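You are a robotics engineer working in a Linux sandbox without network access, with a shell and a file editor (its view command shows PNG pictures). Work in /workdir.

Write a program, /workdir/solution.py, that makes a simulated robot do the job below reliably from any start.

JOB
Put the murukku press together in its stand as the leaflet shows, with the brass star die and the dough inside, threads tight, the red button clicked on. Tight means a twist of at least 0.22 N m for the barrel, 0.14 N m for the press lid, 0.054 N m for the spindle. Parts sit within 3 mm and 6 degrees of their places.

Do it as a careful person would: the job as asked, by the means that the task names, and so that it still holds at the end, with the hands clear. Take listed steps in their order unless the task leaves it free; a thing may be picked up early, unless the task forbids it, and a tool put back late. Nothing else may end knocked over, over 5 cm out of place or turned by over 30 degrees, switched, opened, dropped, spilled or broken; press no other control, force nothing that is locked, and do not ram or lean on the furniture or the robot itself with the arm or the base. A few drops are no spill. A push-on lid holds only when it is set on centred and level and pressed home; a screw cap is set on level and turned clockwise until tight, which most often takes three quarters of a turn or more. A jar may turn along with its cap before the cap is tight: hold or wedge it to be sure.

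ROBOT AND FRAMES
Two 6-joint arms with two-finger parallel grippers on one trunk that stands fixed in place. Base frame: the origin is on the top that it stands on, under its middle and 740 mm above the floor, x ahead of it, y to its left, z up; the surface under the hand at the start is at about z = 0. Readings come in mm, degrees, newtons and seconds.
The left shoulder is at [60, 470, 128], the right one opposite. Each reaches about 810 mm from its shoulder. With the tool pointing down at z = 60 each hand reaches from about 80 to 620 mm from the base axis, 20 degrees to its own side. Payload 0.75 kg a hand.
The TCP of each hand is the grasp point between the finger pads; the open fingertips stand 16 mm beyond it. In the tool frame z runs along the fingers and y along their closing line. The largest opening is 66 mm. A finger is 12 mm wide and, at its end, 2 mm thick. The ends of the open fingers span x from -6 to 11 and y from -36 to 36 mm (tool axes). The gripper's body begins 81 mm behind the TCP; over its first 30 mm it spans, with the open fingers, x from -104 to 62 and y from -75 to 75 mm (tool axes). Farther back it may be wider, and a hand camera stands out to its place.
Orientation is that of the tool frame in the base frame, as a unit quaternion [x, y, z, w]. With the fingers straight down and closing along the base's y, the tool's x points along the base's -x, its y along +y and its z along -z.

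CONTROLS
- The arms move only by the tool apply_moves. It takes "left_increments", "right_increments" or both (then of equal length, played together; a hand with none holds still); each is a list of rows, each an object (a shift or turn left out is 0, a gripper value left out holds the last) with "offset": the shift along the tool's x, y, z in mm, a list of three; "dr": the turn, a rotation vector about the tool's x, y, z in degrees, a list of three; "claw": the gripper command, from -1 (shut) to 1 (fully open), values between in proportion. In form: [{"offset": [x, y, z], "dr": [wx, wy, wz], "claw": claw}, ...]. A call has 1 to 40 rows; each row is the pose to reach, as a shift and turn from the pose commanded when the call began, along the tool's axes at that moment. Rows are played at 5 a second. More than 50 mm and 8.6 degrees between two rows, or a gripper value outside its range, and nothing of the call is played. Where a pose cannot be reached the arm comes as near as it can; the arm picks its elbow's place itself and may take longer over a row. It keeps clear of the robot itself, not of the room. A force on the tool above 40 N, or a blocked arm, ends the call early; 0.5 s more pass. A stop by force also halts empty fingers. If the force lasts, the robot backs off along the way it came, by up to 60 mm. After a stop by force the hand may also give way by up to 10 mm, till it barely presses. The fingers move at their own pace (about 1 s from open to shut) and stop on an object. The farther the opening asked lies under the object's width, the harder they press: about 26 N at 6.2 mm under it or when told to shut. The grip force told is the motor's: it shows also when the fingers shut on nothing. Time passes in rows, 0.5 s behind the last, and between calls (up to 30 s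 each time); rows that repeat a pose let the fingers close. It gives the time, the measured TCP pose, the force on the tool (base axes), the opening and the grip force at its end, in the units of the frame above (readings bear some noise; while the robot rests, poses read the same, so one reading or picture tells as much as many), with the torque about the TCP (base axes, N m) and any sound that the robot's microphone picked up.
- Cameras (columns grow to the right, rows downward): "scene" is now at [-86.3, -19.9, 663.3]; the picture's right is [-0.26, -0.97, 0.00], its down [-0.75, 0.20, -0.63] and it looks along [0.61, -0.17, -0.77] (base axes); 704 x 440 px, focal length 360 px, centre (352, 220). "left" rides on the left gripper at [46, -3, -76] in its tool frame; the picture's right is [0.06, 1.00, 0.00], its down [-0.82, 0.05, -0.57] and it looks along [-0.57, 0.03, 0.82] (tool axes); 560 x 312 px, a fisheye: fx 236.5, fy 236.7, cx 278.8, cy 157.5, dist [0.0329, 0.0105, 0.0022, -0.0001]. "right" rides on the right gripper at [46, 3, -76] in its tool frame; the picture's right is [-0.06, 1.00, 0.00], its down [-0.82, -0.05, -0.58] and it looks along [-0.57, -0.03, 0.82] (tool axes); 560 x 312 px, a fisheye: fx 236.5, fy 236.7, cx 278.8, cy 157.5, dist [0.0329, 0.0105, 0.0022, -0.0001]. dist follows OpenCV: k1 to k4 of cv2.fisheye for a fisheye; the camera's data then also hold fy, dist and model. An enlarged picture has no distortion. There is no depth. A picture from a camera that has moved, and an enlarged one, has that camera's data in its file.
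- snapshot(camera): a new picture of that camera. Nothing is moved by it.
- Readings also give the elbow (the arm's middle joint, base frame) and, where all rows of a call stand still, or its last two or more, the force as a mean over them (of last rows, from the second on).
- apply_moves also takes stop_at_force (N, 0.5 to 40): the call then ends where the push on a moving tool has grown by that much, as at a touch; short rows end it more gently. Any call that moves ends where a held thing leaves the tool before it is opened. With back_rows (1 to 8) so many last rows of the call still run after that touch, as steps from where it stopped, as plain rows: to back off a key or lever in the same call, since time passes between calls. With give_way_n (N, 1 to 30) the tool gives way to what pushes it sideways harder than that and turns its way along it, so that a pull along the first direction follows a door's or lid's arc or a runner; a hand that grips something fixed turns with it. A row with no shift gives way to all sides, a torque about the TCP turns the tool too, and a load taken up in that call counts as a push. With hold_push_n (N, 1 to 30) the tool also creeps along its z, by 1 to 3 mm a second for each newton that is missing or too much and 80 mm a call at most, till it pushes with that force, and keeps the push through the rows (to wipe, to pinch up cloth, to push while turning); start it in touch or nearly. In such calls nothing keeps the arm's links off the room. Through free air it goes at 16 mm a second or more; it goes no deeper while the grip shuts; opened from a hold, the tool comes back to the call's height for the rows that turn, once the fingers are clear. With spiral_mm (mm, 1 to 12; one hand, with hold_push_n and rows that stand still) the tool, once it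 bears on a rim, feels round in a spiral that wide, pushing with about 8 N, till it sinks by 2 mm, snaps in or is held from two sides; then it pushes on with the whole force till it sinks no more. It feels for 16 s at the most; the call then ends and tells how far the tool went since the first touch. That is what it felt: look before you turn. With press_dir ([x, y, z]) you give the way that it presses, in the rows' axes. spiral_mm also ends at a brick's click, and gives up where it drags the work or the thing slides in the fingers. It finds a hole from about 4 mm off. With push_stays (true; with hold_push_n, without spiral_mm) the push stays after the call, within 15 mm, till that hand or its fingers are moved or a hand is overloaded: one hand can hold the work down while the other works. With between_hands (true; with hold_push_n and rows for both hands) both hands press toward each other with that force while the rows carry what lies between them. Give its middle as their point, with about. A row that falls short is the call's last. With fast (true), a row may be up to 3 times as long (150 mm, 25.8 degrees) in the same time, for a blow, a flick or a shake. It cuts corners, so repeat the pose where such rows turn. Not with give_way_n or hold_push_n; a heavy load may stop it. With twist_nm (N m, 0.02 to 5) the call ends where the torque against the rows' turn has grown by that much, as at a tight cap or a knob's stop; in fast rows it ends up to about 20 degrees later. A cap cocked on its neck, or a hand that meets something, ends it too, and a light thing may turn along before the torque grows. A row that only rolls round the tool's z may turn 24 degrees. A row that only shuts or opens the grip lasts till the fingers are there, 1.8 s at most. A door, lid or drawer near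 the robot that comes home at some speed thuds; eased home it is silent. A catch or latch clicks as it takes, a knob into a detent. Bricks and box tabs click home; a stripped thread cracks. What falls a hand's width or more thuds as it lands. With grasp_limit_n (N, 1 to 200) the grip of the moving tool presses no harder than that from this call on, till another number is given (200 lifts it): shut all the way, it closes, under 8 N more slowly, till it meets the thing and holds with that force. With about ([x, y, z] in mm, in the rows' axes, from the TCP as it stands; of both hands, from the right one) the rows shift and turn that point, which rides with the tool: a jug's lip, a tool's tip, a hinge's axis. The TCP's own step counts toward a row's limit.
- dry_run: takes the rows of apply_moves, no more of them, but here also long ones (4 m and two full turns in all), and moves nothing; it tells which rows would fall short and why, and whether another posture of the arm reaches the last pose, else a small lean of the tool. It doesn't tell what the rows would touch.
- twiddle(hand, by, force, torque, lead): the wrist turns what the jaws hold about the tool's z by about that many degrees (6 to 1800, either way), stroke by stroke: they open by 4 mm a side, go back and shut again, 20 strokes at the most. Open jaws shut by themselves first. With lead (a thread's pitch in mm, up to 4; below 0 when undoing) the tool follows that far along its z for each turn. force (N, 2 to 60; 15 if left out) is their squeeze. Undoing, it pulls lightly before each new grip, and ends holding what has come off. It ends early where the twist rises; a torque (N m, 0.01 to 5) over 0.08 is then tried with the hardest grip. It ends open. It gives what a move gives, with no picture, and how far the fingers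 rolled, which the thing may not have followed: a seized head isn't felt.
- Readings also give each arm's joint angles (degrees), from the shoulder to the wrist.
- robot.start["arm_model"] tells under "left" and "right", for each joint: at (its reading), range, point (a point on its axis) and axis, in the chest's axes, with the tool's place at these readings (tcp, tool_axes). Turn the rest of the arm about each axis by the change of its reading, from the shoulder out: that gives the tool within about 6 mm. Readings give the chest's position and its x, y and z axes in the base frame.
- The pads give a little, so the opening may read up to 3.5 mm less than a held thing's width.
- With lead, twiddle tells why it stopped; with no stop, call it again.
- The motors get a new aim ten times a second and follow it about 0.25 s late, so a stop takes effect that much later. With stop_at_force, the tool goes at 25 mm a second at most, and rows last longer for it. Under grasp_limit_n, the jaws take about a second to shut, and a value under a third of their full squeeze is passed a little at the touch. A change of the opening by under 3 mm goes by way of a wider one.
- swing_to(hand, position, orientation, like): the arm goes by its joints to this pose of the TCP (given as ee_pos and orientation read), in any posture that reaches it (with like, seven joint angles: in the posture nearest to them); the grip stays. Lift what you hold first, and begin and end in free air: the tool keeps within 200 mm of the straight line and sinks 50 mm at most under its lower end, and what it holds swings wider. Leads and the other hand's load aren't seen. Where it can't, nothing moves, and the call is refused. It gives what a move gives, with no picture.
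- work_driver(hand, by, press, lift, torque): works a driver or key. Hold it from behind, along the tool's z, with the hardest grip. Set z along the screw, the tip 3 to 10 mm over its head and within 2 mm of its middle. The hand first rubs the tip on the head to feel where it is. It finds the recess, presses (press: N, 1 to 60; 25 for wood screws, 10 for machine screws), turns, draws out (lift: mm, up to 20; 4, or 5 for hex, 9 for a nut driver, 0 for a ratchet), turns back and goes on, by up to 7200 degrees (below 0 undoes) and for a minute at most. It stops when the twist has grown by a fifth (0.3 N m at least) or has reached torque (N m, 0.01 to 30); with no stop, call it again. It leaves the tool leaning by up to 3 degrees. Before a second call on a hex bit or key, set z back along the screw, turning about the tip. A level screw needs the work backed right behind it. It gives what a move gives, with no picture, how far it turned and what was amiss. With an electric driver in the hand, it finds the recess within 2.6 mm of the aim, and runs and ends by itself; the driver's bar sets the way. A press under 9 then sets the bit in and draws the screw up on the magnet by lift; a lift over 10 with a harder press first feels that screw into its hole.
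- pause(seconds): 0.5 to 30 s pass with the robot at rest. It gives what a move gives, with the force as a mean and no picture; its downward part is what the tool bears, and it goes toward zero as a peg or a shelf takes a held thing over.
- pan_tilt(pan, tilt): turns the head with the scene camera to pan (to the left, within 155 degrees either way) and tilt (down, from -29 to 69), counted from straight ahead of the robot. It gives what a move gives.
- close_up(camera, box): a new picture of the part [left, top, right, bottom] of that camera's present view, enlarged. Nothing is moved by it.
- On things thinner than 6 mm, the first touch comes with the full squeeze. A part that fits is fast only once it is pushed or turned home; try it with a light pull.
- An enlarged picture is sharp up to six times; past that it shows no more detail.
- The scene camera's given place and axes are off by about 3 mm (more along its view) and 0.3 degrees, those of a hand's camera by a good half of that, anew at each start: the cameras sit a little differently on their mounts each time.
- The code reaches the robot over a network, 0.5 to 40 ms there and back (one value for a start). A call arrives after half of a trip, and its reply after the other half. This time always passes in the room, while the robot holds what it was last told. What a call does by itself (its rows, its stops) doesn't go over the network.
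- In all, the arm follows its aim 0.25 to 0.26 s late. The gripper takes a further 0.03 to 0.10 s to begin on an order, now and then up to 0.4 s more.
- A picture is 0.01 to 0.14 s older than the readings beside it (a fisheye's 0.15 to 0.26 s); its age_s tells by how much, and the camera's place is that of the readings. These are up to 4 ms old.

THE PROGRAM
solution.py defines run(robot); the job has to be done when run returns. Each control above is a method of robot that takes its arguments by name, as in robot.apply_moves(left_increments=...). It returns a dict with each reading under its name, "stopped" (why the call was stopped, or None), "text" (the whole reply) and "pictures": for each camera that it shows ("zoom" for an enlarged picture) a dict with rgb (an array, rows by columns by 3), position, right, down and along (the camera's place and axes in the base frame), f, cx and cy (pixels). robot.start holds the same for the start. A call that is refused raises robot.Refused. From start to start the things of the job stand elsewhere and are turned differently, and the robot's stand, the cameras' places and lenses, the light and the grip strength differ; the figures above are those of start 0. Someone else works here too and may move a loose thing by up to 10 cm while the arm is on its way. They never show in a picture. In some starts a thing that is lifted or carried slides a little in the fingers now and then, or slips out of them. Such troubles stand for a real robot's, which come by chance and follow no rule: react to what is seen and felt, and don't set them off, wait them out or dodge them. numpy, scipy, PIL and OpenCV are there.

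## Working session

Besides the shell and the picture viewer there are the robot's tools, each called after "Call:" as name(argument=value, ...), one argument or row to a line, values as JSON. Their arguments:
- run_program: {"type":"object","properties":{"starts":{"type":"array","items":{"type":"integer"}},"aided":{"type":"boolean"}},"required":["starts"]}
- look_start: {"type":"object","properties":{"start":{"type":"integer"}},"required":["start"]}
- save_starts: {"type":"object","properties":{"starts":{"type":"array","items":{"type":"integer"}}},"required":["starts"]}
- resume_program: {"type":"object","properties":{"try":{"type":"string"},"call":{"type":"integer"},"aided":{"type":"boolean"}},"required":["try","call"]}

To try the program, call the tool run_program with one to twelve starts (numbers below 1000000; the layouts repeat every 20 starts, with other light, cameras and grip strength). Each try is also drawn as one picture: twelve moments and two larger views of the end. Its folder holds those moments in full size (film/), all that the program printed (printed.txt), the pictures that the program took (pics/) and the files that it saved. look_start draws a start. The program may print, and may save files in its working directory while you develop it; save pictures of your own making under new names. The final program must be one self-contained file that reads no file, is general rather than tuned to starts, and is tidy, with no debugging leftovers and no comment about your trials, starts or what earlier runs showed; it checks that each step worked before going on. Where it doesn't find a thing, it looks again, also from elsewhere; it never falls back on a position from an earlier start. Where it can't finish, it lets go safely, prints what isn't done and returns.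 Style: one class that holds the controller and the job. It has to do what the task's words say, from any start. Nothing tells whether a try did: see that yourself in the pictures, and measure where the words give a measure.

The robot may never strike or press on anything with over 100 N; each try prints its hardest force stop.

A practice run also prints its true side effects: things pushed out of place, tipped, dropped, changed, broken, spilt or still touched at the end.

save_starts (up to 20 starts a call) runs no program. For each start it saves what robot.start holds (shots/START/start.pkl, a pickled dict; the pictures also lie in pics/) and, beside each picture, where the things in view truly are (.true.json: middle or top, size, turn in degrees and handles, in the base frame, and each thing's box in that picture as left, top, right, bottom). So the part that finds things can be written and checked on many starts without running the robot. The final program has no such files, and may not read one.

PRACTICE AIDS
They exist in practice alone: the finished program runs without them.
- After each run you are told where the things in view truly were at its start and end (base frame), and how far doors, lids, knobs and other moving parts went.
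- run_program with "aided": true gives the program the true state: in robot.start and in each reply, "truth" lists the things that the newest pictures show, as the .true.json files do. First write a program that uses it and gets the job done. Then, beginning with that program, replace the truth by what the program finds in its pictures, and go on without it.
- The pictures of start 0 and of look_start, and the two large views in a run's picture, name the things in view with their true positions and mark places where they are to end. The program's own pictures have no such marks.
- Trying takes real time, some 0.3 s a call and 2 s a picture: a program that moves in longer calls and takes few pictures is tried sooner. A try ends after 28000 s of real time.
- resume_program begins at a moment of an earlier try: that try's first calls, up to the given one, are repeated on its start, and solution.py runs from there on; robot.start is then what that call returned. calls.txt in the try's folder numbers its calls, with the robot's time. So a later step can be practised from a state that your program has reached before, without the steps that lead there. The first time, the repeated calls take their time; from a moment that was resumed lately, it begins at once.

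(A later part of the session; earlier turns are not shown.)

```bash
cd /workdir && sed -n 1080,1400p press.py
```

```text
            for name, (shape, _) in bodies.items()]) for picture in pictures]
        chain = eye if link is eye[0] else next(iter(bodies.values()))[1]
        frame = product(chain[:[id(one) for one in chain].index(id(link)) + 1])
        move = best_move(views, camera, frame, 1.3 * link.spread)
        link.pose = link.pose @ inv(frame) @ (inv(move) if chain is eye else move) @ frame

    def loose_pose(self, name, loose):
        """A thing's pose as a chain to be fitted; without loose it serves as a landmark."""
        pose, middle = self.things[name], SKINS[name].mean(0) * [0, 0, 1]
        if loose:
            spin = 2 * loose if name in ("cup", "crank") else 0
            return [unknown(pose @ shift(*middle), loose, (1.5 * loose, 1.5 * loose, spin)), shift(*-middle)]
        if loose == 0 or name in self.built:
            return [unknown(pose, 0.2, (0.1, 0.1, 0.5))]
        if tilt_of(pose) > 1:
            return [unknown(pose, 1.5, 3)]
        return [unknown(pose, (1, 1, 0.1), (0, 0, 0.2 if name == "board" else 2))]

    @staticmethod
    def telling_points(name, held=False):
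        """The part of a thing that a close look should take in."""
        points = SKINS[name]
        if name == "stand":
            return points[points[:, 2] > 20]
        if name == "crank":
            return points[points[:, 0] < 30] if held else points
        return points if held else points[points[:, 2] > points[:, 2].max() - 40]

    def find_flats(self, hand):
        """Find how the spindle's hexagon is turned, in the picture just taken or else from another side."""
        for _ in range(4):
            shape, spin = SHAPES["spindle"], unknown(np.eye(4), 0.2, (0, 0, 18))
            spindle, tool = self.things["spindle"], self.pose(hand)
            eye, bodies = [tool @ self.arms[hand].mount], {"flats": (shape[3:5], [spindle, spin])}
            screens = [(shape[5:], [spindle], 0.3), (fingers(self.arms[hand].opening), [tool], 1.2)]
            self.shake_down([self.seen], eye, spin, bodies, screens)
            self.met = fit_edges([self.seen], eye, bodies, screens, (0.6, 0.4, 0.4, 0.3))
            if self.met["flats"][0] > 0.8:
                self.things["spindle"] = spindle @ turn(2, yaw_of(spin.pose))
                return
            self.roll(hand, 25)
            self.look(hand, "spindle")
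        raise Trouble("the spindle's hexagon is not seen")

    # ------------------------------------------------------------ planning

    def strain(self, hand, pose):
        """What a pose costs the arm; infinite where it is out of reach."""
        joints = self.reading(hand, pose)
        room = np.minimum(joints - JOINT_LOW, JOINT_HIGH - joints)
        if room.min() < 0:
            return np.inf
        return np.maximum(1 - room / [10, 10, 15, 80, 10, 50], 0).sum() + (joints[3] / 60) ** 2 + (joints[5] / 150) ** 2

    def floor(self, points):
        """The height of the board or the table under each point, erring on the high side."""
        if "board" not in self.things:
            return np.full(len(points), BOARD_TOP)
        return BOARD_TOP * inside(SHAPES["board"], carry(inv(self.things["board"]), points) * [1, 1, 0] - UP, 6.0)

    @staticmethod
    def obstacles(things):
        return np.vstack([np.zeros((0, 3))] + [carry(pose, SKINS[name]) for name, pose in things.items()
                                               if name not in ("board", "mat")])

    def clearance(self, hand, pose, opening, points, load=None):
        """Roughly the gap in mm from the hand, with its forearm and its load, to the points and the floor."""
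        forearm = link_frames(hand, joints_for(hand, pose))[3]
        parts = [(solid, pose) for solid in fingers(round(opening)) + PALM] + [(FOREARM, forearm)]
        if load:
            parts.append((WRAPS[load[0]], pose @ load[1]))
        gap = 30.0
        for k, (solid, frame) in enumerate(parts):
            corners = carry(frame, solid.corners)
            near = points[((points > corners.min(0) - 30) & (points < corners.max(0) + 30)).all(1)]
            if len(near):
                gap = min(gap, (carry(inv(frame), near) @ solid.planes[:, :3].T + solid.planes[:, 3]).max(1).min())
            if corners[:, 2].min() < BOARD_TOP + 35:
                height = (corners[:, 2] - self.floor(corners)).min()
                gap = min(gap, 4 * height + 10 if k < 2 else height - 3)
        return gap

    def raised(self, hand, pose, z):
        """The pose lifted to at least z, and drawn in as far as the reach demands."""
        pose = shift(0, 0, max(z - pose[2, 3], 0)) @ pose
        inward = shoulder(hand) - (pose[:3, 3] - 200 * pose[:3, 2])
        inward = shift(*(5 * inward[:2] / np.linalg.norm(inward[:2])))
        for _ in range(60):
            if self.reading(hand, pose)[2] > JOINT_LOW[2]:
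                break
            pose = inward @ pose
        return pose

    def leaned(self, hand, pose, point):
        """The pose leaned away from the shoulder about a point of the tool, as far as the reach demands."""
        pivot = carry(pose, point)
        outward = np.degrees(np.arctan2(*(pivot - shoulder(hand))[1::-1]))
        nudge = shift(*pivot) @ turn(2, outward) @ turn(1, -0.5) @ turn(2, -outward) @ shift(*-pivot)
        for _ in range(60):
            if self.reading(hand, pose)[2] > JOINT_LOW[2] - 4:
                break
            pose = nudge @ pose
        return pose

    def travel(self, hand, goal, opening=None):
        """Go to the goal on the lowest arc that clears everything."""
        arm, start, points = self.arms[hand], self.pose(hand), self.obstacles(self.things)
        load = (arm.held, arm.grip) if arm.held else None
        width, best = max(arm.opening, opening or 0), (-np.inf, None)
        for z in np.arange(min(start[2, 3], goal[2, 3], 390), 400, 25):
            ends = [joints_for(hand, self.raised(hand, pose, z)) for pose in (start, goal)]
            count = 2 + int(np.abs(ends[1] - ends[0]) @ LEVER / 45)
            arc = [tool_pose(hand, joints) for joints in np.linspace(*ends, count)]
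            gap = min(self.clearance(hand, pose, width, points, load) for pose in arc)
            if gap > best[0] + 1:
                best = gap, arc
            if gap >= 20:
                break
        self.move(hand, *best[1], goal, opening=opening)

    def cheapest(self, hand, name, choices, opening, sweep=0.0):
        """Of (tool pose, part pose) choices for gripping or releasing, the cheapest: its cost and its index.

        The arm has to be able to turn the part by sweep degrees to either side.
        """
        others = self.obstacles({other: pose for other, pose in self.things.items() if other != name})
        strains = [self.strain(hand, tool) for tool, _ in choices]
        best = np.inf, None
        for k in np.argsort(strains):
            if strains[k] >= best[0]:
                break
            tool, place = choices[k]
            backed, points = tool @ shift(0, 0, -45), np.vstack([others, carry(place, SKINS[name])])
            swept = [place @ turn(2, angle) @ inv(place) @ tool for angle in (-sweep, sweep) if angle]
            cost = max(self.strain(hand, pose) for pose in (tool, backed, shift(0, 0, 25) @ tool, *swept))
            if cost < best[0]:
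                gap = min(self.clearance(hand, pose, opening, points) for pose in (tool, backed))
                if gap > 1:
                    best = min(best, (cost + 3 * max(1 - gap / 12, 0), k), key=lambda one: one[0])
        return best

    def plan_carry(self, name, source, places, grasp, pitches):
        """The cheapest way for one hand to take a part from source to one of the places."""
        best, opening = SimpleNamespace(cost=np.inf), self.gape(grasp.width)
        tips = np.vstack([finger.corners[:4] for finger in fingers(round(opening))])
        for pitch, hand in itertools.product(sorted(pitches, key=lambda pitch: abs(pitch - 10)), SIDE):
            slant = (abs(pitch - 10) / 25) ** 2
            for sides in [[side] for side in grasp.sides] if len(grasp.sides) < 3 or grasp.site[0, 3] else [grasp.sides]:
                if slant >= best.cost:
                    break
                tools = [source @ grasp.site @ pointing(side, pitch) @ shift(*-PINCH) for side in sides]
                lows = [(carry(tool, tips)[:, 2] - self.floor(carry(tool, tips))).min() for tool in tools]
                tools = [shift(0, 0, np.clip(1 - low, 0, 6)) @ tool for tool, low in zip(tools, lows)]
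                taking, k = self.cheapest(hand, name, [(tool, source) for tool in tools], opening)
                if slant + taking < best.cost:
                    grip = inv(tools[k]) @ source
                    setting, k = self.cheapest(hand, name, [(place @ inv(grip), place) for place in places], opening - 8,
                                               FIRST_TURN / 2 * (name == "spindle"))
                    if slant + taking + setting < best.cost:
                        best = SimpleNamespace(cost=slant + taking + setting, hand=hand, grip=grip, place=places[k],
                                               width=grasp.width)
        return best

    @staticmethod
    def gape(width):
        return min(width + 22, 66)

    def rest(self, name):
        """Where a part lies when it has been put in, before it is screwed down."""
        frame = self.things["stand"] @ shift(0, 0, STEPS[name].rest)
        return frame @ turn(2, yaw_of(inv(frame) @ self.things["spindle"])) if name == "crank" else frame

    def places_aside(self, name):
        """Poses for a part on a free patch of the board, as near to both arms as there is one."""
        if name == "spindle":
            return [self.things["holder"] @ shift(0, 0, 28) @ turn(2, yaw) for yaw in ANY]
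        others = {other: pose for other, pose in self.things.items() if other != name}
        points = np.vstack([self.obstacles(others), carry(self.things["mat"], SKINS["mat"])])
        spots = carry(self.things["board"], np.mgrid[-160:100:20, -300:300:20, 0:1].reshape(3, -1).T)
        room = np.array([np.linalg.norm((points - spot)[:, :2], axis=1).min() for spot in spots])
        room[self.ground(spots) > BOARD_TOP + 1] = 0
        far = np.max([np.linalg.norm(spots - shoulder(hand), axis=1) for hand in SIDE], axis=0)
        spot = spots[np.argmin(far + 8 * np.maximum(75 - room, 0))]
        centre = shift(-32 if name == "crank" else 0)
        return [shift(*spot) @ turn(2, yaw) @ centre for yaw in ANY]

    def foot_inward(self, pose):
        """The barrel's ends look alike; when it lies, the one that is nearer to the stand is tried as its foot."""
        return min(pose, pose @ shift(0, 0, 95) @ turn(0, 180), key=lambda one: apart(one, self.things["stand"])[0])

    def plan_bringing(self, name):
        """The plan that takes a part to its place; where that is awkward, one that first stands it up elsewhere."""
        if name == "barrel" and tilt_of(self.things[name]) > 45:
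            self.things[name], self.guessed = self.foot_inward(self.things[name]), True
        how, source = STEPS[name], self.things[name]
        places = [self.rest(name) @ shift(0, 0, how.hover) @ turn(2, yaw) for yaw in how.turns]
        pitches = range(0, how.steepest + 1, 10)
        plan = self.plan_carry(name, source, places, how.grasp, pitches)
        if plan.cost > 7:
            aside = self.places_aside(name)
            if name == "crank":
                costs = np.array([self.plan_carry(name, place, places, how.grasp, pitches).cost for place in aside[::2]])
                aside = [place for place, cost in zip(aside[::2], costs) if cost <= costs.min() + 1.5]
            relays = [self.plan_carry(name, source, aside, grasp, range(-60, 61, 10)) for grasp in (how.righting, how.grasp) if grasp]
            relay = min(relays, key=lambda one: one.cost)
            if relay.cost < np.inf and (plan.cost == np.inf or apart(source, relay.place)[0] > 80):
                return relay, False
        if plan.cost == np.inf:
            raise Trouble(f"there is no way to grip the {name}")
        return plan, True

    # ------------------------------------------------------------ handling

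    def park(self, hand):
        if not self.arms[hand].parked:
            self.travel(hand, shift(300, -480 * SIDE[hand], 240) @ pointing(0, 10), opening=None if self.arms[hand].held else 66)
            self.arms[hand].parked = True

    def clear_for(self, hand):
        self.park(next(other for other in SIDE if other != hand))

    def nearer_hand(self):
        return min(SIDE, key=lambda hand: np.linalg.norm(self.things["stand"][:3, 3] - shoulder(hand)))

    def take(self, name, plan):
        """Pick a part up, going by sight."""
        hand, arm, was = plan.hand, self.arms[plan.hand], self.things[name]
        site = carry(inv(plan.grip), PINCH)

        def grasp(back):
            change = self.things[name] @ inv(was)
            tool = (change if tilt_of(change) > 6 else turn(2, yaw_of(change))) @ was @ inv(plan.grip)
            return shift(*carry(self.things[name], site) - carry(tool, PINCH)) @ tool @ shift(0, 0, -back)

        between_fingers = carry(plan.grip, SKINS[name])
        depth = PINCH[2] - between_fingers[np.abs(between_fingers[:, 0] - PINCH[0]) < 25, 2].min()
        self.clear_for(hand)
        self.travel(hand, grasp(depth + 45), opening=self.gape(plan.width))
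        if not self.sighted(hand, name, 3):
            self.look_round(hand, name, was)
            raise Trouble(f"the {name} is not where it was")
        self.move(hand, grasp(depth + 14), speed=15)
        self.look(hand, name, loose=1.5 * (tilt_of(was) > 3), wide=False)
        for _ in range(5):
            self.move(hand, grasp(0), speed=8)
            self.look(hand, name, wide=False)
            if np.abs(carry(inv(self.pose(hand)) @ grasp(0), PINCH) - PINCH).max() < 1.6:
                break
        if depth < 0:
            self.bear(hand, 2)
        self.jaws(hand, 0, grasp_limit_n=STEPS[name].squeeze)
        if not -4.5 < arm.opening - plan.width < 2.5:
            raise Trouble(f"the fingers missed the {name}")
        arm.held, arm.width, arm.grip = name, arm.opening, inv(self.pose(hand)) @ self.things.pop(name)
        arm.grip = shift(0, -carry(arm.grip, site)[1], 0) @ arm.grip
        self.move(hand, self.leaned(hand, shift(0, 0, 35) @ self.pose(hand), PINCH), speed=12)

    def bring(self, hand, place, onto):
        """Carry the held part to a little over a place, and see how it lies in the fingers."""
        tool = place @ inv(self.arms[hand].grip)
        self.travel(hand, self.raised(hand, tool, tool[2, 3] + 22))
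        self.look(hand, onto, slid=2)

    def held_miss(self, hand, onto, goal):
        """How far the held part's foot is seen to lie beside and above the goal."""
        self.look(hand, onto, wide=onto is None)
        miss = (self.pose(hand) @ self.arms[hand].grip - goal)[:3, 3]
        return np.hypot(*miss[:2]), miss[2]

    def aim(self, hand, onto, goal, within=1.2, tries=3):
        """Bring the held part to the goal by sight; tells whether it got there."""
        arm = self.arms[hand]
        for _ in range(tries):
            self.move(hand, goal @ inv(arm.grip), speed=8)
            self.settle(hand, goal @ inv(arm.grip), arm.grip[:3, 3], within=0.7 * within, tries=5)
            beside, above = self.held_miss(hand, onto, goal)
            if beside < within and abs(above) < 2.5:
                return True
        return False

    def feed(self, hand, onto, place, hover, down, sunk, within=2.0):
        """Lower the held part into an opening, and try again from above while it lands on the rim."""
        arm = self.arms[hand]
        for _ in range(16):
            self.aim(hand, onto, shift(0, 0, hover) @ place, tries=2)
            self.move(hand, shift(0, 0, down) @ place @ inv(arm.grip), speed=max(3, (hover - down) / 6), touch=True)
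            if down < 5:
                self.bear(hand, 2)
            beside, above = self.held_miss(hand, onto, place)
            if above < sunk and beside < within:
                return
        raise Trouble(f"the {arm.held} does not go into the {onto}")

    def let_go(self, hand, lands=None):
        """Open the fingers and draw back; a held part is taken to land at that height."""
        arm = self.arms[hand]
        if (np.abs(arm.slack) > STICTION + 0.3).any():
            self.bear(hand, 0)
        if arm.held:
            pose = self.things[arm.held] = self.pose(hand) @ arm.grip
            pose[2, 3] = pose[2, 3] if lands is None else lands
        arm.held = None
        self.jaws(hand, min(arm.opening + 15, 66))
        self.move(hand, self.leaned(hand, self.pose(hand) @ shift(0, 0, -45), PINCH), speed=12)

    def set_aside(self, hand, place=None):
        """Stand the held part up on the board, or in its holder."""
        arm = self.arms[hand]
        name = arm.held
        if place is None:
            places = self.places_aside(name)
            _, k = self.cheapest(hand, name, [(place @ inv(arm.grip), place) for place in places], arm.opening + 14)
            place = places[k or 0]
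        if name == "spindle":
            self.bring(hand, place, "holder")
            self.feed(hand, "holder", shift(0, 0, -28) @ place, 28, 10, 18, 3.0)
        else:
            self.bring(hand, place, None)
            self.move(hand, shift(0, 0, 5) @ place @ inv(arm.grip), speed=8)
            self.look(hand)
            self.move(hand, shift(0, 0, -2) @ place @ inv(arm.grip), speed=3, touch=True)
```

```bash
cd /workdir && sed -n 1400,1661p press.py; cat dev/hooks.py; cat dev/sol_dev.py
```

```text
            self.move(hand, shift(0, 0, -2) @ place @ inv(arm.grip), speed=3, touch=True)
            self.bear(hand, 2)
        self.let_go(hand, BOARD_TOP if name == "spindle" else place[2, 3])
        self.look(hand, name, loose=3)

    def turn_barrel_over(self):
        """Take the barrel out and lay it down with its top toward the stand, so that this end is tried next."""
        lying = [place @ shift(0, 47.5, 24) @ turn(0, 90) for place in self.places_aside("barrel")[::2]]
        places = [place @ turn(2, spin) for place in lying for spin in ANY
                  if (place - self.things["stand"])[:3, 3] @ place[:3, 2] < -80]
        plan = self.plan_carry("barrel", self.things["barrel"], places, STEPS["barrel"].righting, range(-60, 61, 10))
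        if plan.cost == np.inf:
            raise Trouble("there is no way to turn the barrel over")
        self.take("barrel", plan)
        self.set_aside(plan.hand, plan.place)

    # ------------------------------------------------------------ the steps

    def put_in(self, name):
        """Carry a part to its place in the press and leave it there; returns the hand that did."""
        how = STEPS[name]
        for _ in range(3):
            plan, direct = self.plan_bringing(name)
            self.take(name, plan)
            if direct:
                break
            self.set_aside(plan.hand, plan.place)
        else:
            raise Trouble(f"the {name} does not get within reach")
        hand, place = plan.hand, shift(0, 0, -how.hover) @ plan.place @ turn(2, FIRST_TURN / 2 * (name == "spindle"))
        self.bring(hand, shift(0, 0, how.hover) @ place, how.onto)
        if name == "star die":
            self.hold_over_cup(hand, plan.place)
        else:
            self.feed(hand, how.onto, place, how.hover, how.down, how.sunk, 3.5 if name in ("dough", "piston") else 2.0)
        if name == "spindle":
            self.start_thread(hand, place)
        elif name == "crank":
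            self.seat_crank(hand, place)
        elif name == "button":
            self.click_button(hand, place)
        self.let_go(hand, place[2, 3])
        return hand

    def hold_over_cup(self, hand, place):
        """Hold the die in the middle of the cup's mouth, with the fingertips just clear of the rim."""
        arm = self.arms[hand]
        tips = carry(place @ inv(arm.grip), fingers(arm.opening)[0].corners[:4])[:, 2].min()
        rim = self.things["cup"][2, 3] + 24
        if not self.aim(hand, "cup", shift(0, 0, max(rim + 2 - tips, -3)) @ place, 1.0, 8):
            raise Trouble("the die does not come to lie over the cup")

    def twist_held(self, hand, place, degrees, force):
        """Turn the held part clockwise about the upright through its place, bearing down on it."""
        arm = self.arms[hand]
        now = self.pose(hand) @ arm.grip
        goal = shift(*place[:2, 3], now[2, 3] - 1) @ turn(2, yaw_of(now) - degrees)
        self.move(hand, goal @ inv(arm.grip), speed=3, touch=True)
        self.bear(hand, force)

    def start_thread(self, hand, place):
        """Turn the spindle in till it stands by itself: a light pull must not draw it off the lid."""
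        self.fast.add("spindle")
        for _ in range(4):
            self.twist_held(hand, place, FIRST_TURN / 4, 2)
            self.look(hand, "lid", wide=False)
        before = (self.pose(hand) @ self.arms[hand].grip - place)[2, 3]
        self.bear(hand, -2)
        if self.held_miss(hand, "lid", place)[1] > before + 3 and self.met["lid"][0] > 0.75:
            self.fast.remove("spindle")
            raise Trouble("the spindle's thread has not caught")
        self.bear(hand, 2)

    def seat_crank(self, hand, place):
        """Let the crank sink slowly onto the spindle's hexagon, circling and rocking a little, and push it home."""
        arm = self.arms[hand]
        for tried in range(16):
            self.aim(hand, "spindle", shift(0, 0, 15) @ place, 1.0, 2)
            radius, rock = 0.7 + 0.2 * (tried % 4), 3 + 2 * (tried // 4)
            goals = [shift(radius * np.cos(k), radius * np.sin(k), 14 - k / 6) @ place @ turn(2, rock * np.sin(0.37 * k))
                     for k in range(36)]
            self.play(hand, [self.reading(hand, goal @ inv(arm.grip)) for goal in goals], touch=True)
            self.bear(hand, 2)
            beside, above = self.held_miss(hand, "spindle", place)
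            if beside < 3 and above < 9.5:
                self.move(hand, place @ inv(arm.grip), speed=3, touch=True)
                for force in (3, 5, 7):
                    self.bear(hand, force)
                    if self.held_miss(hand, "spindle", place)[1] < 2:
                        return
        raise Trouble("the crank does not go onto the hexagon")

    def click_button(self, hand, place):
        """Press the button down on its pin till it clicks."""
        for force in (3, 5, 7, 9, 11, 13, 15):
            if "button" in self.fast:
                return
            self.bear(hand, force)
        if self.held_miss(hand, "spindle", place)[1] > 1.5:
            raise Trouble("the button does not click on")

    def over(self, hand, name, roll, back=0.0):
        """The tool's pose for turning a threaded part, upright as far as the reach allows."""
        how = THREADS[name]
        point = self.things[name][:3, 3] + (how.height + back) * UP
        outward = np.degrees(np.arctan2(*(point - shoulder(hand))[1::-1]))
        tool = shift(*point) @ pointing(outward, 0) @ shift(0, 0, -how.depth)
        return self.leaned(hand, tool, how.depth * UP) @ turn(2, roll)

    def screw(self, name):
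        """Screw a part down stroke by stroke till it is tight; returns the hand that did."""
        how, hand = THREADS[name], self.nearer_hand()
        arm, clear = self.arms[hand], SKINS[name][:, 2].max() - how.height - how.depth + 32
        self.things[name] = self.seat(name)
        self.clear_for(hand)
        self.travel(hand, self.over(hand, name, 0, clear), opening=how.opening)
        self.look(hand, name)
        self.move(hand, self.over(hand, name, 0, clear / 2), speed=10)
        self.look(hand, name, wide=False)
        self.move(hand, self.over(hand, name, 0), speed=8)
        for _ in range(int(1.5 * how.travel / how.pitch) + 4):
            self.roll(hand, -150 - self.rolled(hand))
            for _ in range(4):
                self.look(hand, name, wide=False)
                if self.settle(hand, self.over(hand, name, -150), how.depth * UP, 1.6, 3.0, 0):
                    break
                self.settle(hand, self.over(hand, name, -150), how.depth * UP, 0.9, 2.5, 4)
            self.jaws(hand, 0, grasp_limit_n=200)
            self.fast.add(name)
            tight = self.stroke(hand, name)
            self.jaws(hand, how.opening)
            if tight:
                self.turned[name] = 360 * how.travel / how.pitch
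            self.things[name] = self.seat(name)
            if tight:
                break
        self.move(hand, self.over(hand, name, self.rolled(hand), clear), speed=10)
        self.roll(hand, -self.rolled(hand))
        if not tight:
            self.turned[name] = 0.0
            self.things[name] = self.seat(name) @ shift(0, 0, -how.travel / 2)
            if self.sighted(hand, name, 4):
                sunk = -self.miss(name)[2]
                if sunk < 2 or (name == "barrel" and self.guessed):
                    self.fast.discard(name)
                else:
                    self.turned[name] = 360 * sunk / how.pitch
            raise Trouble(f"the {name} does not get tight")
        return hand

    def stroke(self, hand, name):
        """Turn the gripped part on; where it has run home, add twist by small steps. Tells whether it is tight."""
        how, start, tight = THREADS[name], self.rolled(hand), False
        while not tight and self.rolled(hand) < 120:
            if not self.roll(hand, 140 - self.rolled(hand), 8.0, twist_nm=how.stop):
                break
            for _ in range(24):
                self.send(hand, [{"dr": [0, 0, 0.8]}] * 3)
                tight = self.reply[hand + "_torque"][2] > how.tight
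                if tight:
                    break
        self.turned[name] += self.rolled(hand) - start
        return tight

    def miss(self, name):
        """How far the middle of a part, as last seen, lies off its place in the press."""
        middle = SKINS[name].mean(0) * [0, 0, 1]
        return carry(self.things[name], middle) - carry(self.seat(name), middle)

    def sits(self, name):
        miss = self.miss(name)
        return np.hypot(*miss[:2]) < 3.5 and -8 < miss[2] < 3.5 and tilt_of(self.things[name]) < STEPS[name].lean

    def seat(self, name):
        """Where a part should be by now, going by how far it has been screwed down."""
        how = THREADS.get(name)
        return self.rest(name) @ shift(0, 0, -min(how.pitch * self.turned[name] / 360, how.travel) if how else 0)

    def seated(self, name):
        """The pose of a part in its place, turned as it was last seen."""
        return self.seat(name) @ turn(2, yaw_of(inv(self.seat(name)) @ self.things[name]))

    def check(self, hand, name):
        """See that a part sits in its place, at need with a second look from farther off."""
        expected = self.seated(name)
        for again in (False, True):
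            self.things[name] = expected
            if again:
                self.move(hand, self.leaned(hand, shift(0, 0, 25) @ self.pose(hand) @ shift(-20), PINCH), speed=12)
            if self.sighted(hand, name, 2) and self.sits(name):
                return
        raise Trouble(f"the {name} does not sit right")

    def fit(self, name):
        """Do the leaflet's step for one part."""
        if name not in self.things:
            self.search(name)
        if np.hypot(*self.miss(name)[:2]) > 25:
            self.fast.discard(name)
            self.turned[name] = 0.0
        if name not in self.fast and not self.sits(name):
            self.check(self.put_in(name), name)
        if name == "barrel" and self.guessed and name not in self.fast and self.miss(name)[2] < -3.5:
            self.turn_barrel_over()
            raise Trouble("the barrel was upside down")
        if name in THREADS:
            hand = self.screw(name)
            self.check(hand, name)
        self.things[name] = self.seated(name)
        if name == "spindle":
            self.find_flats(hand)
        self.built.append(name)

    def recover(self):
        """After a trouble, put down what is still held and get the hands clear."""
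        for hand, arm in self.arms.items():
            if arm.held in self.fast:
                self.let_go(hand)
            elif arm.held and arm.opening > arm.width - 4:
                self.move(hand, self.leaned(hand, shift(0, 0, 30) @ self.pose(hand), PINCH), speed=10)
                self.set_aside(hand)
            elif not arm.parked:
                arm.held = None
                self.let_go(hand)

    def attempt(self, action, *arguments):
        """Do something, over again after each trouble; tells whether it got done."""
        for tried in range(6):
            try:
                if tried:
                    self.recover()
                action(*arguments)
                return True
            except (Trouble, self.robot.Refused) as trouble:
                print(trouble)
        return False

    def prepare(self):
        for hand in SIDE:
            self.park(hand)
            self.calibrate_mount(hand)
        self.survey()
        for hand in SIDE:
            self.look(hand)

    def finish(self):
        self.recover()
        for hand in SIDE:
            self.park(hand)

    def run(self):
        if self.attempt(self.prepare):
            for name in STEPS:
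                if not self.attempt(self.fit, name):
                    break
        self.attempt(self.finish)
        left = [name for name in STEPS if name not in self.built]
        print("Not done: " + ", ".join(left) if left else "The press is put together.")


def run(robot):
    PressAssembler(robot).run()
"""development helpers: overlays, logging, truth"""
import sys,time,pickle,json; sys.path.insert(0,'/workdir')
import numpy as np, cv2, press
from press import *
from PIL import Image
np.set_printoptions(precision=1,suppress=True,linewidth=200)
NAME={'die cup':'cup','dough roll':'dough','press crank':'crank','press lid':'lid','end button':'button','iron stand':'stand','press board':'board'}
def overlay(picture,eye,bodies,screens):
    cam=product(eye);img=picture['rgb'].copy();poses={n:product(c) for n,(s,c) in bodies.items()}
    for k,(n,(s,c)) in enumerate(bodies.items()):
        oth=[(bodies[o][0],poses[o],-.15) for o in bodies if o!=n]+[(a,product(b),m) for a,b,m in screens]
        P,D=visible_edges(picture,cam,s,poses[n],oth,spacing=6)
        for u in project(picture,cam,P):cv2.circle(img,(int(u[0]*16),int(u[1]*16)),12,(0,255,255) if len(c)>1 else (255,0,255),-1,cv2.LINE_AA,4)
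    return img
STATE={'n':0,'save':True,'last':None}
_fit=press.fit_edges
def fit_logged(pictures,eye,bodies,screens,reaches):
    out=_fit(pictures,eye,bodies,screens,reaches);STATE['last']=(pictures,eye,bodies,screens);return out
press.fit_edges=fit_logged
def dump(tag=''):
    pictures,eye,bodies,screens=STATE['last'];STATE['n']+=1
    for k,p in enumerate(pictures):
        Image.fromarray(overlay(p,eye,bodies,screens)).save(f"v{STATE['n']:03d}{'abc'[k]}.jpg",quality=92)
    pickle.dump(([{a:b for a,b in p.items() if isinstance(a,str) and a not in('smooth','colours','tints')} for p in pictures],product(eye),{n:product(c) for n,(s,c) in bodies.items()},[(s,product(c),m) for s,c,m in screens]),open(f"v{STATE['n']:03d}.pkl",'wb'))
    return STATE['n']
def things_from_truth(tr):
    out={}
    for t in tr:
        n=NAME.get(t['name'],t['name']);P=shift(t['centre'][0],t['centre'][1],t['foot_top_z'][0])@turn(2,t['yaw'])
        if n=='crank':P=P@shift(-31.8)
        if n=='leaflet':P=shift(t['centre'][0],t['centre'][1],12)
        if n=='board':
            P=shift(t['centre'][0]-65,t['centre'][1],12);out['mat']=P@shift(-100,-150);out['holder']=P@shift(20,-250);out['leaflet']=P@shift(233,200)
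        out[n]=P
    return out
def fmt(P): return f"[{P[0,3]:.1f} {P[1,3]:.1f} {P[2,3]:.1f}] tilt {np.degrees(P[0,2]):.1f},{np.degrees(P[1,2]):.1f} yaw {yaw_of(P):.0f}"
def sheet(ims,cols,name='tmp/a.png',scale=1):
    ims=[np.array(Image.open(i).convert('RGB')) if isinstance(i,str) else i for i in ims]
    h=max(i.shape[0] for i in ims);w=max(i.shape[1] for i in ims);W=np.zeros((h*-(-len(ims)//cols),w*cols,3),np.uint8)
    for k,i in enumerate(ims):W[k//cols*h:k//cols*h+i.shape[0],k%cols*w:k%cols*w+i.shape[1]]=i
    if scale!=1:W=cv2.resize(W,None,fx=scale,fy=scale,interpolation=cv2.INTER_AREA)
    Image.fromarray(W).save('/workdir/'+name)

import os
LOOKS=sys.stdout
if '/workdir'!=os.getcwd():sys.stdout=open('log.txt','w',buffering=1);LOOKS=open('looks.txt','w')
class Counter:
    def __init__(s,robot):s.r=robot;s.n=0;s.start=robot.start;s.Refused=robot.Refused;s.truth={t['name']:t for t in robot.start.get('truth',[])};s.log=open('replies.txt','w')
    def __getattr__(s,k):
        f=getattr(s.r,k)
        def g(**kw):
            s.n+=1;r=f(**kw)
            for t in r.get('truth') or []:s.truth[t['name']]=t
            if k not in('snapshot','close_up'):print(s.n,k,{a:(len(b) if 'incr' in a else b) for a,b in kw.items()},r['text'],file=s.log,flush=True)
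            return r
        return g
LIMIT=[6,1900];LENIENT=["dough","star die","piston"]
RNAME={v:k for k,v in NAME.items()}
import traceback
class Dev(PressAssembler):
    """logs what the job does"""
    def __init__(self,robot):
        super().__init__(Counter(robot));self.t0=time.process_time()
    def true(self,n):
        t=self.robot.truth.get(RNAME.get(n,n));return f"T{t['centre'][:2]} z{t['foot_top_z']} y{t['yaw']:.0f} t{t['tilt']}" if t else ''
    def say(self,*a):print(f"c{self.robot.n} t{self.reply['time']:.0f} v{STATE['n']}",*a,flush=True)
    def extra(self):
        t=self.reply['text'].split('\n');k=[i for i,l in enumerate(t) if l.startswith('head pan')]
        k=k[0] if k else len(t)
        return ' '.join([l[:70] for l in t[:k] if not l.startswith(('left_','right_','chest','time'))][1:]+[l[:70] for l in t[k+1:]])
    def brief(self,h,tag,*names):
        r=self.reply;arm=self.arms[h]
        self.say(tag,f"F{r[h+'_wrist_force']} Mz{r[h+'_torque'][2]} w{r[h+'_gripper_width']}",fmt(self.pose(h)@arm.grip) if arm.held else fmt(self.pose(h)@shift(*PINCH)@turn(1,180)),self.extra(),*[n+':'+self.true(n) for n in names])
    def look(self,hand,focus=None,*a,**k):
        H0=self.pose(hand);arm=self.arms[hand];held=arm.held
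        try:return super().look(hand,focus,*a,**k)
        finally:
            H0=self.H0;H=self.pose(hand);met=getattr(self,'met',{});rest=[(m,c) for n,(m,c) in met.items() if n not in(focus,held)]
            print(f"v{dump()} c{self.robot.n} {hand[0]} {focus} dH {H[:3,3]-H0[:3,3]} {apart(H,H0)[1]:.1f}d",' '.join(f'{n}:{m:.2f}/{c}' for n,(m,c) in met.items() if n in(focus,held)),
              'rest %.2f'%(sum(m*c for m,c in rest)/(1+sum(c for m,c in rest))),('held '+fmt(H@arm.grip) if held else (fmt(self.things[focus]) if focus in self.things else '')),self.true(held or focus),self.calmed,file=LOOKS,flush=True)
    def overview(self):
        p=super().overview();STATE['n']+=1;Image.fromarray(p['rgb']).save(f"v{STATE['n']:03d}s.jpg",quality=90);pickle.dump(p,open(f"v{STATE['n']:03d}s.pkl",'wb'));return p
    def survey(self,*a,**k):
        super().survey(*a,**k);self.say('survey',f'cpu {time.process_time()-self.t0:.0f}','stand',fmt(self.things['stand']),self.true('stand'),*[f"| {n} {fmt(self.things[n]) if tilt_of(self.things[n])>1 else self.things[n][:3,3].round()}" if n in self.things else f'| {n} NONE' for n in STEPS if n not in self.built])
    def plan_bringing(self,name,*a,**k):
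        plan,direct=super().plan_bringing(name,*a,**k)
        self.say('PLAN',name,'direct' if direct else 'RELAY',f'{plan.cost:.2f}',plan.hand,joints_for(plan.hand,plan.place@inv(plan.grip)).round(),'pitch',round(180-tilt_of(plan.grip)));return plan,direct
    def take(self,name,plan):
        super().take(name,plan);self.brief(plan.hand,'took',name)
    def held_miss(self,hand,*a,**k):
        r=super().held_miss(hand,*a,**k);print('    miss %.1f %.1f'%r[:2],file=LOOKS);return r
    def feed(self,hand,*a,**k):
        try:super().feed(hand,*a,**k)
        finally:self.brief(hand,'fed',self.arms[hand].held)
    def bear(self,hand,force):
        super().bear(hand,force)
        if self.arms[hand].held in('crank','button','spindle'):self.brief(hand,f'  bear {force}')
    def stroke(self,hand,name):
        r=super().stroke(hand,name);self.brief(hand,f'  stroke {self.turned[name]:.0f} {r}',name);return r
    def check(self,hand,name,*a,**k):
        try:super().check(hand,name,*a,**k)
        finally:self.say('CHECK',name,(self.miss(name),round(tilt_of(self.things[name]),1)) if name in self.things else None,self.true(name))
    def calm(self,hand):
        P=self.pose(hand);n=self.robot.n;super().calm(hand);self.calmed=f'calm{self.robot.n-n}:{apart(P,self.pose(hand))[0]:.1f}';self.H0=self.pose(hand)
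    def aim(self,hand,onto,goal,*a,**k):
        print('   aim',file=LOOKS);return super().aim(hand,onto,goal,*a,**k)
    def fit(self,name):
        try:super().fit(name)
        except Exception as e:
            self.say('TROUBLE',repr(e)[:200],[f'{f.name}:{f.lineno}' for f in traceback.extract_tb(e.__traceback__) if 'press' in f.filename]);raise
    def find_flats(self,hand):
        try:super().find_flats(hand)
        finally:dump();self.say('FLATS',self.met,'%.1f'%(yaw_of(self.things['spindle'])%60),self.true('spindle'))
    def look_round(self,hand,name,pose):
        super().look_round(hand,name,pose);self.say('look_round',name,fmt(self.things[name]) if name in self.things else None,self.true(name))
    def attempt(self,action,*a):
        try:return super().attempt(action,*a)
        except TimeoutError:return False
    def recover(self):
        self.troubles=getattr(self,'troubles',0)+1
        if (self.troubles>LIMIT[0] or self.reply['time']>LIMIT[1]) and len(self.built)<10:raise TimeoutError
        self.say('recover',[(a.held,a.opening) for a in self.arms.values()]);super().recover()
    def run(self):
        try:super().run()
        except BaseException:traceback.print_exc(file=sys.stdout);raise
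        finally:self.say('END cpu %.0f'%(time.process_time()-self.t0))
import sys; sys.path.insert(0,'/workdir/dev')
from hooks import *
def run(robot):
    Dev(robot).run()
```

```bash
cd /workdir && cat runs/023_start33/log.txt | cut -c1-260; ls runs/023_start33 | grep -v '^v' 
```

```text
c12 t9 v1 survey cpu 8 stand [346.5 32.1 12.0] tilt -0.0,-0.0 yaw 30  | cup [ 166. -133.   12.] | star die [375. 282.  24.] | barrel [260. 231.  12.] | dough [ 452. -275.   10.] | piston [147.9 -237.8 5.9] tilt -35.9,1.1 yaw -99 | lid [152.  65.  12.] | spindl
c17 t20 v3 PLAN cup direct 3.80 right [60. 43. 55. -0. 73.  0.] pitch 10
c33 t41 v7 took F[1.2, -0.4, -8.1] Mz-0.06 w53.4 [163.4 -138.6 43.1] tilt -0.0,1.0 yaw 17  cup:T[163.0, -140.0] z[40.0, 65.0] y77 t1
c49 t61 v10 fed F[3.5, 5.1, 1.6] Mz-0.02 w53.4 [346.8 32.6 34.3] tilt -0.4,-0.4 yaw 30  cup:T[345.0, 29.0] z[36.0, 60.0] y90 t0
c56 t67 v11 CHECK cup (array([ 0.1,  0.5, -0.6]), np.float64(0.2)) T[345.0, 29.0] z[30.0, 54.0] y90 t0
c56 t67 v11 PLAN star die direct 2.91 left [57. 30. 77.  1. 63. -4.] pitch 10
c79 t101 v17 took F[0.9, -0.6, -4.2] Mz-0.09 w45.3 [376.6 282.0 54.5] tilt 0.2,-0.1 yaw 0  star die:T[375.0, 280.0] z[56.0, 59.0] y-90 t0
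c97 t120 v20 CHECK star die (array([ 0.4, -1.2, -2.5]), np.float64(0.2)) T[345.0, 30.0] z[43.0, 46.0] y-107 t0
c97 t120 v20 PLAN barrel direct 1.90 left [57. 27. 67.  1. 76. -3.] pitch 10
c110 t139 v23 took F[-0.8, -1.3, -7.0] Mz0.02 w47.2 [258.5 231.0 47.9] tilt 0.2,-0.4 yaw -0  barrel:T[258.0, 228.0] z[46.0, 142.0] y-117 t1
c131 t162 v27 fed F[-1.0, 1.5, 0.8] Mz0.07 w47.2 [346.1 32.6 52.5] tilt 0.1,-0.3 yaw 0  barrel:T[345.0, 29.0] z[52.0, 147.0] y-117 t0
c138 t168 v28 CHECK barrel (array([-0.3, -0.2, -0.6]), np.float64(0.6)) T[345.0, 29.0] z[52.0, 147.0] y-117 t0
c152 t197 v31   stroke 289 False F[2.6, -2.9, 0.8] Mz0.13 w47.3 [347.5 30.9 115.9] tilt 0.3,-0.9 yaw 159  barrel:T[345.0, 29.0] z[50.0, 147.0] y-47 t1
c164 t218 v33   stroke 583 False F[-3.9, 7.3, -0.1] Mz0.09 w47.4 [348.4 31.6 116.2] tilt -0.0,-0.2 yaw 159  barrel:T[345.0, 30.0] z[49.0, 144.0] y19 t0
c170 t237 v34   stroke 871 False F[8.0, -12.8, 2.0] Mz0.14 w47.4 [349.3 31.0 113.5] tilt -0.1,-0.1 yaw 160  barrel:T[345.0, 30.0] z[47.0, 142.0] y90 t0
c191 t266 v36   stroke 1095 True F[-1.9, 2.9, -1.4] Mz0.53 w47.4 [347.2 33.4 113.2] tilt -0.0,0.0 yaw -131  barrel:T[345.0, 30.0] z[46.0, 141.0] y-130 t0
c197 t271 v37 CHECK barrel (array([-0.7,  0.5, -0.6]), np.float64(0.7)) T[345.0, 30.0] z[46.0, 141.0] y-130 t0
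c197 t271 v37 PLAN dough direct 1.34 right [60. 33. 48. -0. 80.  0.] pitch 20
c219 t304 v42 took F[0.5, -0.1, -5.3] Mz0.02 w36.8 [449.7 -276.6 42.0] tilt 0.5,0.3 yaw -1  dough:T[445.0, -278.0] z[44.0, 104.0] y9 t1
c230 t319 v45 fed F[7.1, 13.0, 2.3] Mz0.11 w36.8 [347.1 33.3 102.0] tilt -1.1,-1.6 yaw 30  dough:T[343.0, 29.0] z[104.0, 164.0] y38 t0
c242 t331 v47 CHECK dough (array([ 1.4,  2.8, -3.7]), np.float64(3.5)) T[346.0, 31.0] z[46.0, 106.0] y36 t0
c242 t331 v47 PLAN piston direct 3.31 right [60. 32. 55. -0. 73.  0.] pitch 20
c271 t367 v54 took F[1.1, 0.5, -6.1] Mz-0.02 w15.1 [144.6 -235.1 47.1] tilt -34.4,-0.8 yaw -98  piston:T[134.0, -237.0] z[33.0, 83.0] y5 t34
c286 t388 v57 fed F[6.1, 10.0, 2.4] Mz0.08 w15.1 [346.6 32.5 124.9] tilt -0.3,-0.5 yaw 160  piston:T[344.0, 30.0] z[125.0, 157.0] y-98 t0
c295 t397 v58 CHECK piston (array([ 0.3,  0.7, -0.7]), np.float64(0.4)) T[345.0, 30.0] z[106.0, 138.0] y-97 t0
c295 t397 v58 PLAN lid direct 3.12 left [57. 27. 61.  1. 81. -3.] pitch 10
c315 t432 v63 took F[0.7, -3.2, -4.5] Mz-0.07 w21.0 [149.7 67.6 42.4] tilt 0.4,-1.0 yaw -1  lid:T[150.0, 66.0] z[40.0, 70.0] y106 t1
c329 t448 v66 fed F[2.5, -5.3, 11.3] Mz0.03 w21.0 [347.2 31.7 135.2] tilt 0.2,0.0 yaw 21  lid:T[345.0, 30.0] z[137.0, 165.0] y128 t0
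c336 t455 v67 CHECK lid (array([ 0.3, -0.3, -1.5]), np.float64(0.2)) T[345.0, 30.0] z[137.0, 165.0] y128 t0
c354 t488 v71   stroke 294 False F[3.4, -5.5, 8.3] Mz0.11 w56.1 [349.7 30.8 135.3] tilt 0.3,-0.1 yaw 160  lid:T[345.0, 30.0] z[135.0, 164.0] y-166 t0
c360 t508 v72   stroke 583 False F[0.3, -1.9, 1.7] Mz0.12 w54.7 [350.5 31.2 133.9] tilt 0.3,-0.2 yaw 160  lid:T[345.0, 30.0] z[134.0, 162.0] y-94 t0
c373 t530 v74   stroke 876 False F[-1.0, 1.2, 1.6] Mz0.19 w55.2 [350.3 31.2 132.8] tilt 0.2,0.0 yaw 159  lid:T[345.0, 30.0] z[132.0, 160.0] y-28 t0
c389 t554 v76   stroke 1082 True F[1.9, -5.3, 4.4] Mz0.49 w56.2 [347.9 35.4 132.1] tilt 0.3,-0.0 yaw -113  lid:T[345.0, 30.0] z[131.0, 159.0] y128 t0
c395 t558 v77 CHECK lid (array([ 0.6, -0.3, -0.5]), np.float64(0.1)) T[345.0, 30.0] z[131.0, 159.0] y128 t0
c395 t558 v77 PLAN spindle direct 2.06 right [60. 35. 38. -0. 87.  0.] pitch 20
c416 t592 v82 took F[-0.1, 0.5, -5.1] Mz-0.04 w20.6 [365.6 -219.6 43.1] tilt 0.6,0.2 yaw 0  spindle:T[364.0, -220.0] z[43.0, 137.0] y-90 t0
c439 t621 v85   bear 2 F[4.1, 6.2, 12.0] Mz0.06 w20.8 [346.7 34.3 159.4] tilt -0.4,-1.0 yaw 41 
c441 t622 v86 fed F[5.6, 6.0, 11.9] Mz-0.03 w20.8 [346.8 33.1 159.6] tilt -0.4,-0.3 yaw 41  spindle:T[345.0, 30.0] z[159.0, 253.0] y-46 t0
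c443 t626 v86   bear 2 F[5.6, 7.0, 12.4] Mz0.08 w20.8 [347.7 35.1 159.6] tilt -0.6,-0.6 yaw 29 
c447 t631 v87   bear 2 F[0.3, -0.1, 7.4] Mz-0.07 w20.8 [347.0 32.8 159.3] tilt -0.3,-0.3 yaw 18 
c451 t636 v88   bear 2 F[3.3, 6.6, 11.6] Mz-0.04 w20.8 [347.7 33.9 159.6] tilt -0.5,-0.3 yaw 6 
c455 t641 v89   bear 2 F[-3.5, -10.5, -0.6] Mz-0.01 w20.8 [347.2 31.8 159.0] tilt -0.5,-0.2 yaw -6 
c458 t645 v90   bear -2 F[1.1, 2.7, -8.6] Mz-0.03 w20.8 [347.0 32.1 159.7] tilt -0.5,-0.4 yaw -6 
c461 t648 v91   bear 2 F[6.2, 8.3, 12.2] Mz-0.02 w20.8 [347.2 33.4 159.2] tilt -0.8,-0.9 yaw -6 
c462 t649 v91   bear 0 F[0.5, -1.1, 3.0] Mz-0.08 w20.8 [347.7 33.8 159.2] tilt -0.9,-1.1 yaw -6 
c468 t654 v92 CHECK spindle (array([ 0.3,  0.2, -0.3]), np.float64(0.9)) T[345.0, 30.0] z[159.0, 253.0] y-92 t0
c493 t709 v96   stroke 294 False F[4.3, -7.1, -0.4] Mz0.16 w16.5 [348.4 31.6 201.5] tilt -0.2,0.1 yaw 159  spindle:T[344.0, 31.0] z[156.0, 251.0] y-26 t1
c504 t730 v98   stroke 588 False F[2.2, -4.7, 0.3] Mz0.13 w15.6 [348.9 32.6 193.4] tilt 0.3,-0.7 yaw 159  spindle:T[344.0, 31.0] z[152.0, 247.0] y41 t1
c516 t757 v100   stroke 882 False F[3.8, -5.4, 0.2] Mz0.12 w16.0 [348.6 30.6 192.7] tilt -0.0,-0.2 yaw 159  spindle:T[344.0, 30.0] z[150.0, 244.0] y107 t0
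c529 t785 v102   stroke 1176 False F[5.6, -7.9, -0.7] Mz0.15 w15.0 [348.8 32.6 186.0] tilt 0.3,-0.6 yaw 160  spindle:T[345.0, 31.0] z[146.0, 240.0] y174 t0
c547 t810 v104   stroke 1413 True F[3.9, -8.5, 5.1] Mz0.27 w16.0 [348.8 33.8 184.8] tilt 0.1,-0.2 yaw -144  spindle:T[345.0, 30.0] z[143.0, 237.0] y-60 t0
c554 t816 v105 CHECK spindle (array([ 0.1, -0.1, -0. ]), np.float64(0.1)) T[345.0, 30.0] z[143.0, 237.0] y-60 t0
c554 t816 v106 FLATS {'flats': (np.float64(0.8622448979591837), 196)} 0.3 T[345.0, 30.0] z[143.0, 237.0] y-60 t0
c554 t816 v106 PLAN crank RELAY 1.20 right [ 75.  18. 101.  -1.  51.   5.] pitch 10
c572 t850 v110 took F[-0.2, 0.3, -5.2] Mz-0.02 w19.7 [291.3 -343.8 44.8] tilt -0.1,0.7 yaw -149  crank:T[260.0, -361.0] z[44.0, 91.0] y-149 t0
c580 t865 v112   bear 2 F[-0.4, -5.7, 18.7] Mz0.01 w19.7 [194.3 22.7 13.1] tilt 0.2,-0.2 yaw -100 
c581 t866 v112   bear 0 F[-0.4, -6.0, 18.0] Mz0.05 w19.4 [194.3 23.0 13.3] tilt 0.1,-0.3 yaw -100 
c586 t870 v113 PLAN crank direct 1.83 left [56. 20. 58.  1. 81. -3.] pitch 20
c609 t906 v119 took F[0.0, 1.0, -5.3] Mz-0.06 w21.4 [194.5 23.3 45.0] tilt -0.1,-0.3 yaw -100  crank:T[187.0, -10.0] z[44.0, 91.0] y-101 t0
c621 t920 v122 fed F[4.9, -10.6, 4.3] Mz0.08 w21.4 [346.4 30.7 230.4] tilt 0.3,-0.3 yaw -60  crank:T[361.0, 1.0] z[230.0, 278.0] y-60 t1
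c637 t941 v124   bear 2 F[1.9, -1.5, 4.9] Mz-0.08 w21.4 [345.0 33.4 217.1] tilt 0.3,-0.8 yaw -58 
c641 t945 v125   bear 3 F[-3.8, 5.3, 3.8] Mz0.08 w21.4 [346.1 32.0 215.8] tilt 0.4,-0.0 yaw -60 
c644 t948 v126   bear 0 F[1.6, -2.3, 7.2] Mz0.01 w21.4 [346.3 31.7 215.5] tilt 0.4,0.0 yaw -60 
c650 t952 v127 CHECK crank (array([ 0.3, -1.1,  1.8]), np.float64(6.6)) T[362.0, 0.0] z[207.0, 264.0] y-60 t7
c650 t952 v127 PLAN button direct 3.23 right [60. 25. 53. -0. 72.  0.] pitch 30
c667 t981 v131 took F[-0.9, 0.2, -4.9] Mz0.01 w16.8 [353.8 -309.0 44.9] tilt 2.0,-0.6 yaw 3  button:T[351.0, -310.0] z[45.0, 61.0] y99 t1
c677 t997 v133   bear 2 F[0.0, 1.5, 5.8] Mz0.12 w16.8 [345.9 31.2 227.8] tilt 0.2,0.0 yaw 100 heard: snap
c694 t1013 v136   bear 2 F[0.0, 0.9, 3.6] Mz0.02 w16.8 [345.8 31.8 229.1] tilt 0.4,0.4 yaw 100 
c696 t1014 v137 fed F[0.7, 0.6, 3.8] Mz0.04 w16.8 [345.9 31.3 229.4] tilt 0.2,0.5 yaw 100  button:T[345.0, 30.0] z[228.0, 244.0] y-164 t1
c701 t1018 v138 CHECK button (array([-0.2, -0.9,  2.2]), np.float64(1.8)) T[345.0, 30.0] z[228.0, 245.0] y-164 t2
c701 t1018 v138 recover [(None, 65.5), (None, 32.0)]
The press is put together.
c704 t1030 v138 END cpu 164
calls.txt
film
film.png
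log.txt
looks.txt
pics
printed.txt
replies.txt
solution.py
```

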